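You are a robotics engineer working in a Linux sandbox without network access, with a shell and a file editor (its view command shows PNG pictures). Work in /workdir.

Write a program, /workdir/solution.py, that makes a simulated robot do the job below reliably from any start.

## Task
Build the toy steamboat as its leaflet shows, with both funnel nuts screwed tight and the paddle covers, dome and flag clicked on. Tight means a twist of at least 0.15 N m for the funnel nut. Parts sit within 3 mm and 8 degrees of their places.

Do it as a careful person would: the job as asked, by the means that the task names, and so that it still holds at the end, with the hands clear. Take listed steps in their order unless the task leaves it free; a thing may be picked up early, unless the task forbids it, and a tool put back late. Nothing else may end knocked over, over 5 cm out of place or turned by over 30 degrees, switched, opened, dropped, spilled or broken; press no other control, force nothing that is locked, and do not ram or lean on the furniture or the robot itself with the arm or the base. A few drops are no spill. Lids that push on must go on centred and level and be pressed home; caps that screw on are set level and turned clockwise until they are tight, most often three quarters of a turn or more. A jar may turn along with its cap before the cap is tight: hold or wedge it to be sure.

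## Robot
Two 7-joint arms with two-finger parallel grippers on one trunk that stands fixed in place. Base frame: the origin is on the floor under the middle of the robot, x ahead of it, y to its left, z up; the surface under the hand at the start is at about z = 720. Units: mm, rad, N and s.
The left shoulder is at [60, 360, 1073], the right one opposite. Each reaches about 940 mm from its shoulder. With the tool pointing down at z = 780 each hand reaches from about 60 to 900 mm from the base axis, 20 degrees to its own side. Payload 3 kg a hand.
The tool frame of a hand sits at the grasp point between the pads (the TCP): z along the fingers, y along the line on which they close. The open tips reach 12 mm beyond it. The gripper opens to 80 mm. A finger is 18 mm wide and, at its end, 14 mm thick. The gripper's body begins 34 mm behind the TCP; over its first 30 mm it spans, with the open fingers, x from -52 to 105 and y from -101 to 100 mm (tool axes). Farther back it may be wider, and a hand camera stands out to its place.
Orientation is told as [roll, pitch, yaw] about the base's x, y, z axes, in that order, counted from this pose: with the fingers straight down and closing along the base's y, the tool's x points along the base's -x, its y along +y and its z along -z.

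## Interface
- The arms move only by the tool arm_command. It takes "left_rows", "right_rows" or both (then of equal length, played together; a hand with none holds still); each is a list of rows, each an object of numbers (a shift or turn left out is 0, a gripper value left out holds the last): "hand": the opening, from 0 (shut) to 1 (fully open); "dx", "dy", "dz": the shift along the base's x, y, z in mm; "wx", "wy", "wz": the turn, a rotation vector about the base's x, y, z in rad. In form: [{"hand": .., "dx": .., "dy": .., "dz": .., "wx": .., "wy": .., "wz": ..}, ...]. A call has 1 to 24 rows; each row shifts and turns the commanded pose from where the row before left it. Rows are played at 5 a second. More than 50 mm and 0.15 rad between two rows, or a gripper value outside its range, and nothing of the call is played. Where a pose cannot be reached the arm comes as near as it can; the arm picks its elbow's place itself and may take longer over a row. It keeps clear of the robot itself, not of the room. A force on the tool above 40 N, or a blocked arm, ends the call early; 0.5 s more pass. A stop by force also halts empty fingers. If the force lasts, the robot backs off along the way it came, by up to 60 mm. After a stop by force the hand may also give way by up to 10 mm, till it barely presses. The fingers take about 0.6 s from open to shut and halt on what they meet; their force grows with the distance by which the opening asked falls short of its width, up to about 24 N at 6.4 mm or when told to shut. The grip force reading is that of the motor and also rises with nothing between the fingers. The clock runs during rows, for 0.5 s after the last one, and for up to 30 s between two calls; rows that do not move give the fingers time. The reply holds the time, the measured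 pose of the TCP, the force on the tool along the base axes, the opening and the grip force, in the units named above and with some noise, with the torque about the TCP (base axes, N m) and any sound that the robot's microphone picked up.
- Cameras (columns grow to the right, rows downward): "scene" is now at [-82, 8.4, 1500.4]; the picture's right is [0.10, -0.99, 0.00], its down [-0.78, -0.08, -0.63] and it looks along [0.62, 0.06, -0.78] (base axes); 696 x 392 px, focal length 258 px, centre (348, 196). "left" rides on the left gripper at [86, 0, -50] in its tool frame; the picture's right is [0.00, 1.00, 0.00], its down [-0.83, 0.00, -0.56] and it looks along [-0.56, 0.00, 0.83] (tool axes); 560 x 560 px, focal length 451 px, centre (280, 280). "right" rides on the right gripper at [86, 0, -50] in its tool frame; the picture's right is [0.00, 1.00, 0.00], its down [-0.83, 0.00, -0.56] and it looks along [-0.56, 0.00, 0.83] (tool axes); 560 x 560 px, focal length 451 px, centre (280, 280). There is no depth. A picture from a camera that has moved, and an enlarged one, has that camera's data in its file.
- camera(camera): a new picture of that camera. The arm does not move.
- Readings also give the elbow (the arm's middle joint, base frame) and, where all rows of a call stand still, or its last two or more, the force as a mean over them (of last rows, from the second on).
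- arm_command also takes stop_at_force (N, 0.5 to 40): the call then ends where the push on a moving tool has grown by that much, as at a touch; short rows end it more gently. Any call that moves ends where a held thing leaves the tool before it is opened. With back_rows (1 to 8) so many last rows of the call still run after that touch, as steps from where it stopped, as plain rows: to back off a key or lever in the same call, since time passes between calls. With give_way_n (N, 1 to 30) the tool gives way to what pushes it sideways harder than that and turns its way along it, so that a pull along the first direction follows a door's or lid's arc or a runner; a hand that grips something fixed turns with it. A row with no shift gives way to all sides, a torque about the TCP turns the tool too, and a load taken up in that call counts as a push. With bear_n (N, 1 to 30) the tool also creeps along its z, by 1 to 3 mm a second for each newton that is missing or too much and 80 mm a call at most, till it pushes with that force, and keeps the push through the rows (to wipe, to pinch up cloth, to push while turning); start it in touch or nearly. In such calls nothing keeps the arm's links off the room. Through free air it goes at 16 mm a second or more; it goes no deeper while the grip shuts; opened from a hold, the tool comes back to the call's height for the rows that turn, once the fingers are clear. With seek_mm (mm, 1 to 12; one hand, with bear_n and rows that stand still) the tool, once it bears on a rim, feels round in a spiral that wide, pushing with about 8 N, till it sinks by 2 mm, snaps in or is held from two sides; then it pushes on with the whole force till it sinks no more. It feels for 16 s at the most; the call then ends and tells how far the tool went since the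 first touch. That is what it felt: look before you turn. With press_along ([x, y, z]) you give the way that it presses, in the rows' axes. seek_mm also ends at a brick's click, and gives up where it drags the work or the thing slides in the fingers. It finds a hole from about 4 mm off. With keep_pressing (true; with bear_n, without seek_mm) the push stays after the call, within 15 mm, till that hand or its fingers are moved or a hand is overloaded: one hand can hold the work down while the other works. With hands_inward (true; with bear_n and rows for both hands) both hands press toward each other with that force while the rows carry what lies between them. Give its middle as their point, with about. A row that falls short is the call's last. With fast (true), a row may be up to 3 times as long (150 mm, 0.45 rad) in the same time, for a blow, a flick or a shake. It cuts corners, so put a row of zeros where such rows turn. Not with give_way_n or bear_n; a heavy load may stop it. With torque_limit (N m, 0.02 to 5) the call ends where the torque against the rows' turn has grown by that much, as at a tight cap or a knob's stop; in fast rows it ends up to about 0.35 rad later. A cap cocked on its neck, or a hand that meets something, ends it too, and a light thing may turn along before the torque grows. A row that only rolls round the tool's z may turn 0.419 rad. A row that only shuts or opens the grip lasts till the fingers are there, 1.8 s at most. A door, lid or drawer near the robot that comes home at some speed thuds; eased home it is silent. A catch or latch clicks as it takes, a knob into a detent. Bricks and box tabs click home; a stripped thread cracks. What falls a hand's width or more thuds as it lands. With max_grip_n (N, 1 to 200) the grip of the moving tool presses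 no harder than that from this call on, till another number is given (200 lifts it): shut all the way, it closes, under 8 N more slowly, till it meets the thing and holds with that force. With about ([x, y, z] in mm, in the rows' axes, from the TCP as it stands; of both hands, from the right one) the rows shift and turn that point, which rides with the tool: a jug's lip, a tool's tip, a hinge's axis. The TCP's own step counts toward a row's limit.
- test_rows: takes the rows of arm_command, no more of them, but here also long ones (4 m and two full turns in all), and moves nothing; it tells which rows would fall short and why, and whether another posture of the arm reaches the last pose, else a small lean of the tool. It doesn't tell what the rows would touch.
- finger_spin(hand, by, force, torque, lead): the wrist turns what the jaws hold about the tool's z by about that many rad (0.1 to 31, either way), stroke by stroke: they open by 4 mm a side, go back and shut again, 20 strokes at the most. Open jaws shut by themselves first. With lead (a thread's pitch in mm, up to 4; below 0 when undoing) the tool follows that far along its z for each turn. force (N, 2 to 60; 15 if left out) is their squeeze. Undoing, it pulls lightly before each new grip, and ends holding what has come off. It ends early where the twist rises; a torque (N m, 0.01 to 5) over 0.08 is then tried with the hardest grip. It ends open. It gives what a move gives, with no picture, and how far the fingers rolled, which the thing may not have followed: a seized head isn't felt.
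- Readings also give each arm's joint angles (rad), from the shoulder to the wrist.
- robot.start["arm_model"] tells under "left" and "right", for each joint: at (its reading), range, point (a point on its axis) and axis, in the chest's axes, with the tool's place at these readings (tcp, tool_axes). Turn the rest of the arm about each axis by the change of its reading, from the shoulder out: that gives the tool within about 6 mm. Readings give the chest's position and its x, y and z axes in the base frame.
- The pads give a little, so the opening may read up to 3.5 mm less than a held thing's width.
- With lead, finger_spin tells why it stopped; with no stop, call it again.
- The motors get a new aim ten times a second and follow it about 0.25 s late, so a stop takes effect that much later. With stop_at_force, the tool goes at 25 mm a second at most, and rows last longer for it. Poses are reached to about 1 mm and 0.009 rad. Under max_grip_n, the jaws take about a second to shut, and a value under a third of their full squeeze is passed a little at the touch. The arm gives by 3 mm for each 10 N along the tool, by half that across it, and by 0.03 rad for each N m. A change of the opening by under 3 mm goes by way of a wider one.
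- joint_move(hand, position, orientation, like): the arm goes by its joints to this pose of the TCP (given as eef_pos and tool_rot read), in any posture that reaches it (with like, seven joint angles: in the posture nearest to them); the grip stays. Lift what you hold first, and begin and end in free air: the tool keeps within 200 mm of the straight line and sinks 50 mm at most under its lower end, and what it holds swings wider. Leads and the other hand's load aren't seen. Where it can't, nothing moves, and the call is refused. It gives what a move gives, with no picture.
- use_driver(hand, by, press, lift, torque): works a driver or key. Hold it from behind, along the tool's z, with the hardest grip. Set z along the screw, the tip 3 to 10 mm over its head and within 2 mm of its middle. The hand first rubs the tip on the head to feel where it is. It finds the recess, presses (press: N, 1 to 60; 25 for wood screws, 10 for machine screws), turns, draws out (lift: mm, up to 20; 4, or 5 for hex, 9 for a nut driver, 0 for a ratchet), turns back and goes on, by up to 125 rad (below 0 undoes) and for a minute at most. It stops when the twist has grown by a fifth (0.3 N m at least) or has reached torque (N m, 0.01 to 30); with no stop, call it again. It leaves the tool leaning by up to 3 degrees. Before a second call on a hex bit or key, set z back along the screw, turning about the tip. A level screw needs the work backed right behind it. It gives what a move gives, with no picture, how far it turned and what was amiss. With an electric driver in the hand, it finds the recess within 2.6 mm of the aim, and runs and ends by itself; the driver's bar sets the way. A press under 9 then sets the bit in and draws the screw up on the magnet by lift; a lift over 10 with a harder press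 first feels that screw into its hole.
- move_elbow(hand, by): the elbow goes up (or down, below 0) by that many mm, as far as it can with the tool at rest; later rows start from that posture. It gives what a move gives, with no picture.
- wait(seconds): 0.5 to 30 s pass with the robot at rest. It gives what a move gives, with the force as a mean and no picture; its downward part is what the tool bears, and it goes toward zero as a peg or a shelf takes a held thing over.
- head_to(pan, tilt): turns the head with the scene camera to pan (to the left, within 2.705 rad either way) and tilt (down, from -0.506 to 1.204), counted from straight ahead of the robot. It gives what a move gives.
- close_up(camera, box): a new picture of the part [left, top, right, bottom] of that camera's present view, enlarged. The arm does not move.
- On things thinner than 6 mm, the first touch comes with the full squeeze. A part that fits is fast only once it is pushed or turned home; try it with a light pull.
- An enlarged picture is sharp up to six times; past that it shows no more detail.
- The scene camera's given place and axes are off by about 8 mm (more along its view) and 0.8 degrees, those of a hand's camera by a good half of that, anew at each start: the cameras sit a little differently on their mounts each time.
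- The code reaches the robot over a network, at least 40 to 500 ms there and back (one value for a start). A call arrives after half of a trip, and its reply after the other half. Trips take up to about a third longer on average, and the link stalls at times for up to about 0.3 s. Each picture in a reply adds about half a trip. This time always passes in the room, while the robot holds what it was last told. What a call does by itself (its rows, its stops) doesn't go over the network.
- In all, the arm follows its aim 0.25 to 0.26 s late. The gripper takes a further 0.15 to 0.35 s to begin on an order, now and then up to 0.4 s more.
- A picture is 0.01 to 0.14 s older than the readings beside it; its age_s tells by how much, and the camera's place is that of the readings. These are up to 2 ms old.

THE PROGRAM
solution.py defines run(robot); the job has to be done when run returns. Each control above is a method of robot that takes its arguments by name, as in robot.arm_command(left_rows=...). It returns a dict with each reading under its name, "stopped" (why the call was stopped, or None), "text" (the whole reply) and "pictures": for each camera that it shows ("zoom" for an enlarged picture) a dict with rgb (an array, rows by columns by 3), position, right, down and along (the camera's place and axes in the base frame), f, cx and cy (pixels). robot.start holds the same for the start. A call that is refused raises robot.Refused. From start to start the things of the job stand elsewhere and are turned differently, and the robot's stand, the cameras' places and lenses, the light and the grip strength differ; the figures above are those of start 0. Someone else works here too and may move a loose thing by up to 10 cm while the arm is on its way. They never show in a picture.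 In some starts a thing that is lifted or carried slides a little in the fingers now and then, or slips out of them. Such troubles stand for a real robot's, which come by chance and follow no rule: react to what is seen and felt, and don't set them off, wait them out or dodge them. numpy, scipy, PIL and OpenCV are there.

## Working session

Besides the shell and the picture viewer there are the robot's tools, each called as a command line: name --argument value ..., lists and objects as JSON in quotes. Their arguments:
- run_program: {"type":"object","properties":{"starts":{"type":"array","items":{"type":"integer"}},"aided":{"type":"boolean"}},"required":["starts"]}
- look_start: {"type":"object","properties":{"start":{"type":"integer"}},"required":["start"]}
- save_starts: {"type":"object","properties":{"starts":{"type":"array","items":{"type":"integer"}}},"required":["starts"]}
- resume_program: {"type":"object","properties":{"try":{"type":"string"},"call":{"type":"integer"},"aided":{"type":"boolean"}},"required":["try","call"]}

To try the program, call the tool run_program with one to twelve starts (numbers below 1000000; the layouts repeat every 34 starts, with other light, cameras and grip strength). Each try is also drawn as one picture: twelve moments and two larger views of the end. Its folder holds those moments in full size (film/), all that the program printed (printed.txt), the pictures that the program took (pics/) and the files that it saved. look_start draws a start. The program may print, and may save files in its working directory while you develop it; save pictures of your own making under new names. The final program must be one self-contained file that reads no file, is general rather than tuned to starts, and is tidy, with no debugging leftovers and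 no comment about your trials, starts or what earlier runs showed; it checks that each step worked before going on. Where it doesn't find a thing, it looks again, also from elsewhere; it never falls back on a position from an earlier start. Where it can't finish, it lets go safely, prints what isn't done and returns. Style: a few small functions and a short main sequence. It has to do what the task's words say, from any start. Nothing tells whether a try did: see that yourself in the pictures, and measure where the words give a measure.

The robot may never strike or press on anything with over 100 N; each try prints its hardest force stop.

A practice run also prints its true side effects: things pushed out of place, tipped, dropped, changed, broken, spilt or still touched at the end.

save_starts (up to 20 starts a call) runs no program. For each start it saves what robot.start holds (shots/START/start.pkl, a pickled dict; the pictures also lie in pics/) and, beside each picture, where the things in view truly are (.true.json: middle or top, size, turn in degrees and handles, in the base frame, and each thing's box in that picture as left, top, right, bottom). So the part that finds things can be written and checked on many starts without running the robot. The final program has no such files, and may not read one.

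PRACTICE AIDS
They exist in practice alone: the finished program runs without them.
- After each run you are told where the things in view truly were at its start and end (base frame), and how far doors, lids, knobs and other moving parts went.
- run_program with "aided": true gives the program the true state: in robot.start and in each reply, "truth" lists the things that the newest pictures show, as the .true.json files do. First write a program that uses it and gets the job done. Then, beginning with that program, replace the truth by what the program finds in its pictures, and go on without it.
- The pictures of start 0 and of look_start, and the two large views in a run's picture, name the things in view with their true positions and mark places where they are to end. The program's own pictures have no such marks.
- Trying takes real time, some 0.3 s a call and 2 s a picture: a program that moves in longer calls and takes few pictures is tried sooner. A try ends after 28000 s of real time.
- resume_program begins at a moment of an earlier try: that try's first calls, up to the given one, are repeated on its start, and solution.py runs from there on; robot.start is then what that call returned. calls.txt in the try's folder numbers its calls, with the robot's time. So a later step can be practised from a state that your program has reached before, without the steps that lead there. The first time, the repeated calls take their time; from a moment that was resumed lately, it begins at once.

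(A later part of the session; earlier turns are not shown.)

```bash
cd /workdir; ls; wc -l src/*.py; cat build.sh
```

```text
build.sh
dev
m.png
m2.png
mont.py
pics
runs
shots
solution.py
src
start0
tab.py
  201 src/a_geom.py
  176 src/b_kit.py
  410 src/c_see.py
  156 src/d_arm.py
  191 src/e_plan.py
  517 src/f_job.py
 1651 total
#!/bin/bash
# build.sh final | build.sh dev [to] | build.sh resume RUN_DIR SEAT [to]
cd /workdir; cat src/*.py > solution.py
[ "$1" = final ] && exit
if [ "$1" = resume ]; then
  printf '\n_STATE="%s"\n_FROM,_TO=%s,%s\n' "$(base64 -w0 runs/$2/state$(printf %02d $3).pkl)" $3 ${4:-99} >> solution.py; grep "^== seat $3 " runs/$2/log.txt
else printf '\n_STATE=None\n_FROM,_TO=0,%s\n' ${2:-99} >> solution.py; fi
cat dev/hook.py >> solution.py
```

```bash
cd /workdir; cat src/a_geom.py src/b_kit.py
```

```text
"""Builds the toy steamboat.

Every part has a small mesh model that is fitted to the edges and colours of the pictures. All places are told in
the hull's frame (x to the bow, z up, origin on the deck in the ballast ring), to which each camera is calibrated.
The hand's frame has its origin at the TCP, z toward the wrist, y along the jaws and the camera on its -x side.
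"""
from copy import copy
from dataclasses import dataclass
from functools import cache, cached_property
from itertools import chain, cycle, islice, product

import cv2
import numpy as np
from numpy.linalg import inv, norm
from scipy.spatial import cKDTree
from scipy.spatial.transform import Rotation

# ---------------------------------------------------------------- poses and meshes

UP = np.array([0.0, 0.0, 1.0])


def pose(p=(0, 0, 0), R=np.eye(3)):
    T = np.eye(4)
    T[:3, :3], T[:3, 3] = R, p
    return T


def shift(x=0, y=0, z=0):
    return pose((x, y, z))


def turn(axis, degrees):
    return pose(R=Rotation.from_euler(axis, degrees, degrees=True).as_matrix())


def nudge(step):
    """The pose of a shift and a rotation vector."""
    return pose(step[:3], Rotation.from_rotvec(step[3:]).as_matrix())


def step_of(T):
    return np.r_[T[:3, 3], Rotation.from_matrix(T[:3, :3]).as_rotvec()]


def apart(A, B):
    """The distance of two poses, a degree counting as a mm."""
    return norm(step_of(inv(A) @ B) * [1, 1, 1, 57, 57, 57])


def apply(T, points):
    return np.asarray(points, float) @ T[:3, :3].T + T[:3, 3]


def unit(v):
    return v / (norm(v, axis=-1, keepdims=True) + 1e-12)


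def angle(a, b):
    return np.degrees(np.arccos(np.clip(a @ b, -1, 1)))


def lean_of(T):
    """The rotation vector that takes the vertical to the pose's z."""
    return unit(np.array([-T[1, 2], T[0, 2], 0])) * np.arccos(np.clip(T[2, 2], -1, 1))


def about(point, T):
    """The move T, made about a point instead of the origin."""
    return pose(point) @ T @ pose(-point)


def loft(rings, paints):
    """Triangles, and their paints, between successive closed rings of points."""
    paints = [paints] * len(rings) if isinstance(paints, str) else paints
    faces, colours = [], []
    for a, b, paint in zip(rings, rings[1:], paints):
        a2, b2 = np.roll(a, -1, 0), np.roll(b, -1, 0)
        faces += [np.stack([a, a2, b2], 1), np.stack([a, b2, b], 1)]
        colours += [paint] * 2 * len(a)
    return np.concatenate(faces), np.array(colours)


def lathe(profile, paints, x=0, y=0, sides=24):
    a = np.arange(sides) * 2 * np.pi / sides
    k = 2 / (1 + np.cos(np.pi / sides))
    return loft([np.c_[x + k * r * np.cos(a), y + k * r * np.sin(a), np.full(sides, z)] for r, z in profile], paints)


def post(x, y, r, z0, z1, paint, chamfer=1.0):
    return lathe([(r, z0), (r, z1 - chamfer), (r - chamfer, z1), (0, z1)], paint, x, y, 16)


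def ring(x, y, outer, inner, z0, z1, paint):
    return lathe([(inner, z0), (outer, z0), (outer, z1), (inner, z1), (inner, z0)], paint, x, y)


def tiers(levels, paints):
    """A loft through outlines, each at its height."""
    return loft([np.c_[outline, np.full(len(outline), z)] for outline, z in levels], paints)


def prism(outline, z0, z1, paints):
    middle = [np.mean(outline, 0)] * len(outline)
    return tiers([(middle, z0), (outline, z0), (outline, z1), (middle, z1)], paints)


def box(x0, x1, y0, y1, z0, z1, paints):
    return prism([(x0, y0), (x1, y0), (x1, y1), (x0, y1)], z0, z1, paints)


def rounded(x, y, r):
    """The outline of a rectangle with round corners."""
    corners = enumerate([(x - r, y - r), (r - x, y - r), (r - x, r - y), (x - r, r - y)])
    return [(u + r * np.cos(a), v + r * np.sin(a)) for k, (u, v) in corners for a in (k + np.arange(4) / 3) * np.pi / 2]


def ball(centre, radii, paint, sides=18):
    a = np.linspace(0, np.pi, sides // 2 + 1)
    faces, paints = lathe(list(zip(np.sin(a), -np.cos(a))), paint, sides=sides)
    return faces * radii + centre, paints


def moved(piece, T):
    return apply(T, piece[0]), piece[1]


class Shape:
    """A painted triangle mesh."""

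    def __init__(self, *pieces):
        faces, paints, edges = [], [], []
        for triangles, colours in pieces:
            solid = norm(np.cross(triangles[:, 1] - triangles[:, 0], triangles[:, 2] - triangles[:, 0]), axis=1) > 1e-6
            owner = {}
            for i, corners in enumerate(np.round(triangles[solid], 4) + 0.0, len(faces)):
                for k in range(3):
                    a, b = tuple(corners[k]), tuple(corners[k - 2])
                    if (b, a) in owner:
                        edges.append((a, b, i, owner[b, a]))
                    owner[a, b] = i
            faces += list(triangles[solid])
            paints += list(colours[solid])
        self.faces, self.paints = np.array(faces), np.array(paints)
        spans = np.cross(self.faces[:, 1] - self.faces[:, 0], self.faces[:, 2] - self.faces[:, 0])
        self.normals, self.areas = unit(spans), norm(spans, axis=1) / 2
        self.ends, self.sides = np.array([e[:2] for e in edges]), np.array([e[2:] for e in edges])
        i, j = self.sides.T
        self.sharp = ((self.normals[i] * self.normals[j]).sum(1) < 0.75) | (self.paints[i] != self.paints[j])
        self.corners = np.unique(self.faces.reshape(-1, 3).round(3), axis=0)
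        self.middle = (self.corners.min(0) + self.corners.max(0)) / 2
        self.radius = norm(self.corners - self.middle, axis=1).max()

    def spots(self, count):
        """Points spread evenly over the surface, and the faces that they lie on."""
        n = np.arange(count) + 0.5
        face = np.searchsorted(np.cumsum(self.areas), n / count * self.areas.sum())
        u, v = np.sqrt(n * 0.7548777 % 1)[:, None], (n * 0.5698403 % 1)[:, None]
        a, b, c = self.faces[face].transpose(1, 0, 2)
        return a + u * (b - a) + u * v * (c - b), face

    @cached_property
    def probes(self):
        return self.spots(160)

    @cached_property
    def cloud(self):
        """Points on the faces and along the sharp edges, some 4 mm apart."""
        edges = [np.linspace(a, b, int(norm(b - a) / 4) + 2)[1:] for a, b in self.ends[self.sharp]]
        return np.concatenate([self.spots(int(self.areas.sum() / 25))[0], *edges])

    def facing(self, eye):
        return ((eye - self.faces[:, 0]) * self.normals).sum(1) > 0

    def hides(self, eye, points):
        """Which of the points the shape hides from the eye."""
        front = self.facing(eye)
        faces, rays = (self.faces[front] - eye).astype(np.float32), (points - eye).astype(np.float32)
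        walls = np.cross(np.roll(faces, -1, 1), faces)
        i, j = np.nonzero((rays @ walls[:, 0].T >= 0) & (rays @ walls[:, 1].T >= 0) & (rays @ walls[:, 2].T >= 0))
        normals = self.normals[front][j]
        share = (faces[j, 0] * normals).sum(1) / (rays[i] * normals).sum(1)
        hidden = np.zeros(len(points), bool)
        hidden[i[(1 - share) * norm(rays[i], axis=1) > 0.8]] = True
        return hidden

    def outline(self, eye, count):
        """Points on the edges that the eye sees, and the directions of these edges."""
        a, b = self.facing(eye)[self.sides].T
        ends = self.ends[(a != b) | (self.sharp & a)]
        if not len(ends):
            return np.zeros((2, 0, 3))
        way = ends[:, 1] - ends[:, 0]
        length = norm(np.cross(way, unit(ends[:, 0] - eye)), axis=1) + 1e-9
        along = (np.arange(count) + 0.5) / count * length.sum()
        k = np.searchsorted(np.cumsum(length), along)
        points = ends[k, 1] - way[k] * ((np.cumsum(length)[k] - along) / length[k])[:, None]
        seen = ~self.hides(eye, points)
        return points[seen], unit(way[k][seen])


# ---------------------------------------------------------------- the kit

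ON_EDGE = turn("x", 90)
TABLE, BOARD = -44.0, -35.0
BOARD_SPAN = (-254, 325.5, -249, 92)
WHEEL_STANDS = [(-210, -128), (-210, -208)]
# Level surfaces that a part can rest on above the table: x0, x1, y0, y1, z.
FLOORS = [(*BOARD_SPAN, BOARD), (-104, 150, -50, 50, 0), (150, 185, -22, 22, 0), (-42, 42, -82, 82, 0),
          *[(x - 28, x + 28, y - 9, y + 9, -29) for x, y in WHEEL_STANDS]]


def hull_shape():
    half = [(-106.7, 22), (-98.6, 40), (-79.7, 50), (95.5, 50), (135, 43), (170.5, 26.8), (195, 4.9)]
    pieces = [prism([(x, -y) for x, y in half] + half[::-1], -1.5, 0, "deck"),
              ring(0, 0, 18, 14.4, 0, 5.5, "red"), ring(132, 0, 15, 11.4, 0, 5.5, "red"),
              ring(173, 0, 10, 6.6, 0, 13.6, "red"),
              post(-82, 0, 6.4, 0, 36, "white"), post(83, 0, 7.2, 0, 20, "white")]
    for side in (1, -1):
        walls = [(42, 50.1, 81.8, -28), (42, 50.1, 81.8, 0), (28.2, 56.7, 75.9, 0), (28.2, 56.7, 75.9, -28)]
        rings = [np.array([(-x, a, z), (x, a, z), (x, b, z), (-x, b, z)]) * [side, side, 1] for x, a, b, z in walls]
        pieces += [loft(rings, "red"), post(29 * side, 0, 3.9, 0, 82, "white")]
        pieces += [post(x, 66 * side, 2.5, 0, 8, "red", 0.7) for x in (-36, 36)]
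    return pieces


def board_shape():
    x0, x1, y0, y1 = BOARD_SPAN
    middle, x, y = np.array([x0 + x1, y0 + y1]) / 2, (x1 - x0) / 2, (y1 - y0) / 2
    return [prism(rounded(x, y, 12) + middle, TABLE, BOARD, "wood"),
            prism(rounded(x - 5.5, y - 5.5, 7) + middle, BOARD - 0.5, BOARD + 0.02, "grey")]


def holders_shape():
    pieces = [ring(286, 52, 10, 6.6, BOARD, -23, "wood"), post(294, -11, 3.8, BOARD, -28, "wood")]
    pieces += [box(x - 3, x + 3, -235.5, -199.5, BOARD, -28, "wood") for x in (-8.4, 78.5)]
    for (x, y), side in product(WHEEL_STANDS, (1, -1)):
        pieces.append(box(x - 28, x + 28, *sorted((y + 9.4 * side, y + 15.5 * side)), BOARD, 0.5, "wood"))
    return pieces


def cover_shape():
    def arch(radius, height, half_width, paint="white"):
        start = np.arcsin(1 - height / radius)
        a = np.linspace(start, np.pi - start, 13)
        outline = np.c_[radius * np.cos(a), radius * (np.sin(a) - 1) + height]
        faces, paints = moved(prism(outline, -half_width, half_width, paint), ON_EDGE)
        return faces, np.where(faces[:, :, 2].max(1) < 0.1, "steel", paints)  # The hollow looks grey.

    ears = [ring(x, 0, 6.7, 2.9, 0, 5.5, "white") for x in (-36, 36)]
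    patches = moved(arch(16.5, 11.1, 15.55, "blue"), shift(z=2.5))
    hollow = box(-27, 27, -13.1, 13.1, -0.02, 1, "steel")
    return Shape(arch(30.2, 23.6, 15.5), arch(30.22, 23.62, 13.1), patches, hollow, *ears)


def slab_shape(x, y, corner, height, paint, hollow=0):
    """A slab with a hole for each stud; it is hollow from below up to some height."""
    outer, inner = np.array(rounded(x, y, corner)), np.array(rounded(x - 3, y - 3, 0.5))
    levels = (0 * inner, hollow), (inner, hollow), (inner, 0), (outer, 0), (outer, height), (0 * outer, height)
    bore = [(0, hollow - 0.02), (4.7, hollow - 0.02), (4.7, height + 0.02), (0, height + 0.02)]
    return Shape(tiers(levels, ["steel" if hollow else paint] * 2 + [paint] * 3),
                 *[lathe(bore, "black", u, 0, 16) for u in (-29, 29)])


def buoy_shape(paint):
    a = np.linspace(0, 2 * np.pi, 13) + np.pi / 12
    r, z = (np.sign(u) * abs(u) ** 0.48 for u in (np.sin(a), -np.cos(a)))
    return Shape(lathe(list(zip(12.43 + 5.17 * r, 5.5 + 5.5 * z)), paint))


def pinches(width, *heights, azimuths=(0,)):
    """Places for the middle of the pads' ends, the better ones first: y is the line of the jaws, z the way up."""
    return [(shift(z=z) @ turn("z", a), width) for z in heights for a in azimuths]


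@dataclass(eq=False)
class Kind:
    """A sort of thing. It looks the same at `spins` turns about its z (0: at all), and upside down if it flips.

    Homes are the poses in which the board has holders for it.
    """
    name: str
    paint: str
    shape: Shape
    pinches: tuple = ()
    spins: int = 0
    flips: bool = False
    homes: tuple = ()


HULL = Kind("hull", "deck", Shape(*hull_shape()), spins=1)
PLATE, HOLDERS = Shape(*board_shape()), Shape(*holders_shape())
FIXTURES = Shape(*hull_shape(), *board_shape(), *holders_shape())
LEAFLET = Kind("leaflet", "paper", Shape(
    moved(prism([(0, 0), (150, 0), (150, 260)], -212, 212, "paper"), turn("xz", (90, 90)))), spins=1)
CABIN = Kind("cabin", "white", slab_shape(50, 26, 2, 27.5, "white", hollow=24.5), pinches(52, 22, 14, 25) +
             [(shift(x, 0, z), 52) for z in (23, 10) for x in (-15, 15, -30, 30)], spins=2)
ROOF = Kind("roof", "blue", slab_shape(53.75, 27.85, 5.7, 7.8, "blue"),
            [(shift(x, 0, 5.2), 55.7) for x in (0, -20, 20)], spins=2, flips=True, homes=[shift(35.5, -217, -27.5)])
HOUSE = Kind("wheelhouse", "white", Shape(lathe(
    [(0, 20), (7.8, 20), (7.8, 0), (19, 0), (19, 26), (19, 35.5), (19, 42), (6, 42), (6, 47), (5, 48), (0, 48)],
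    ["white"] * 4 + ["teal"] + ["white"] * 5)), pinches(38, 30, 35, 22))
COVER = Kind("paddle cover", "white", cover_shape(),
             pinches(31, 9, 14, 18) + [(shift(0, y, 6) @ turn("z", 90), 59) for y in (-13, 13)], spins=2)
WHEEL = Kind("paddle wheel", "green", Shape(
    *[lathe([(0, -z), (r, -z), (r, z), (0, z)], "green", sides=32) for r, z in ((23, 8), (23.02, 6.3))],
    lathe([(0, -14), (2.5, -14), (2.5, 14), (0, 14)], "steel", sides=10)),
    [(shift(y=14) @ inv(ON_EDGE), 16), (np.eye(4), 46)], flips=True,
    homes=[shift(x, y, -5.4) @ ON_EDGE for x, y in WHEEL_STANDS])
DOME = Kind("dome", "blue", Shape(lathe(
    [(0, 7), (6.3, 7), (6.3, 0), (21.8, 0), (21.8, 9)] +
    [(20.8 * np.cos(a), 9 + 9 * np.sin(a)) for a in np.radians([0, 20, 38, 55, 72, 90])], "blue", sides=32)),
    pinches(43.6, 5.5))
FUNNEL = Kind("funnel", "yellow", Shape(lathe(
    [(4.55, 0), (11.9, 0), (11.9, 12.5), (11.9, 20), (11.9, 33.3), (6, 33.3), (4.55, 31.8), (4.55, 0)],
    ["yellow", "yellow", "red"] + ["yellow"] * 4)), pinches(23.8, 20, 25, 14), flips=True)
DUCK = Kind("duck", "yellow", Shape(
    lathe([(0, 0), (10.8, 0), (10.8, 10), (0, 10)], "yellow"), ball((-1, 0, 18), (15, 12.6, 11), "yellow"),
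    ball((5, 0, 33), (8.8, 8.8, 8.8), "yellow"), ball((14.3, 0, 32), (5.2, 4.7, 1.9), "orange", 10)),
    pinches(25.2, 14, 18) + pinches(26.5, 17, azimuths=(30, -30)) + pinches(29.3, 17, azimuths=(60, -60, 90)), spins=1)
NUT = Kind("funnel nut", "black", Shape(ring(0, 0, 14.8, 4.3, 0, 14, "black")), pinches(29.6, 6.5), flips=True)
BUOYS = [Kind(paint + " lifebuoy", paint, buoy_shape(paint), pinches(35.2, 5.5), flips=True)
         for paint in ("orange", "white", "purple")]
FLAG = Kind("flag", "red", Shape(
    lathe([(0, 12), (4.1, 12), (4.1, 0), (7.9, 0), (7.9, 20), (4.7, 23), (0, 23)], "red", sides=16),
    moved(prism([(-31.7, 12.3), (-6, 3.2), (-6, 21)], -0.75, 0.75, "red"), ON_EDGE)),
    pinches(15.8, 8, 14, azimuths=(0, 20, -20)) + [(turn("z", a) @ shift(3.5, 0, 11), 15.8) for a in (63, -63)] +
    [(shift(-11.9, 0, 12) @ turn("z", 90), 39.6)] + [(shift(z=11.5) @ turn("x", a), 23) for a in (90, -90)], spins=1)
MAST = Kind("mast", "brown", Shape(lathe(
    [(0, 0), (5.85, 0), (5.85, 66), (3.8, 66), (3.8, 77), (2.8, 78), (0, 78)], "brown", sides=16)),
    pinches(11.7, 48, 56, 60, 38, 26, 12), homes=[shift(286, 52, BOARD)])
BALLAST = Kind("ballast", "steel", Shape(lathe([(0, 0), (13.5, 0), (13.5, 21.1), (12.6, 22), (0, 22)], "steel")),
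               pinches(27, 20.5, 12), flips=True)
# The plainest things come first, so that they are not taken for later ones.
SEARCH_ORDER = [CABIN, ROOF, HOUSE, COVER, WHEEL, DOME, FUNNEL, DUCK, NUT, MAST, *BUOYS, FLAG, BALLAST]


@dataclass(eq=False)
class Seat:
    """Where a part belongs. It meets its mate `lead` mm higher, and may be let go up to `slide` mm higher."""
    kind: Kind
    T: np.ndarray
    lead: float
    slide: float = 0
    fastening: str = ""


# In the leaflet's order.
SEATS = [Seat(BALLAST, shift(), 5.5, slide=12),
         *[Seat(WHEEL, shift(0, y, -5.8) @ ON_EDGE, 30, slide=4) for y in (66, -66)],
         *[Seat(COVER, shift(0, y), 19, fastening="click") for y in (66, -66)],
         Seat(CABIN, shift(), 82, slide=20),
         Seat(ROOF, shift(z=27.5), 54.5, slide=10),
         *[Seat(FUNNEL, shift(x, 0, 35.3), 46.7, slide=10) for x in (-29, 29)],
         *[Seat(NUT, shift(x, 0, 68.6), 13.4, fastening="screw") for x in (-29, 29)],
         Seat(HOUSE, shift(83), 20, slide=8),
         Seat(DUCK, shift(132), 5.5),
         Seat(MAST, shift(173), 13.6),
         Seat(DOME, shift(83, 0, 42), 6, fastening="click"),
         Seat(FLAG, shift(173, 0, 66), 12, fastening="click"),
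         *[Seat(buoy, shift(-82, 0, 11 * k), 36 - 11 * k, slide=28 - 11 * k) for k, buoy in enumerate(BUOYS)]]

# Hue and its spread in degrees, then the ranges of saturation and of brightness.
PAINTS = dict(yellow=(42, 7, 0.62, 1, 0.25, 2), orange=(22, 6, 0.62, 1, 0.3, 2), brown=(23, 6, 0.52, 0.8, 0.12, 0.52),
              red=(2, 13, 0.48, 1, 0.12, 2), green=(135, 30, 0.3, 1, 0.05, 2), blue=(220, 10, 0.3, 1, 0.15, 2),
              teal=(200, 12, 0.2, 1, 0.15, 2), purple=(282, 22, 0.28, 1, 0.1, 2), black=(0, 180, 0, 0.45, 0, 0.39),
              white=(0, 180, 0, 0.17, 0.72, 2), paper=(0, 180, 0, 0.2, 0.6, 2), steel=(0, 180, 0, 0.2, 0.25, 2),
              deck=(38, 9, 0.22, 0.42, 0.72, 2))


def floor_under(points):
    z = np.full(len(points), TABLE)
    for x0, x1, y0, y1, level in FLOORS:
        z[(points[:, 0] > x0) & (points[:, 0] < x1) & (points[:, 1] > y0) & (points[:, 1] < y1)] = level
    return z
```

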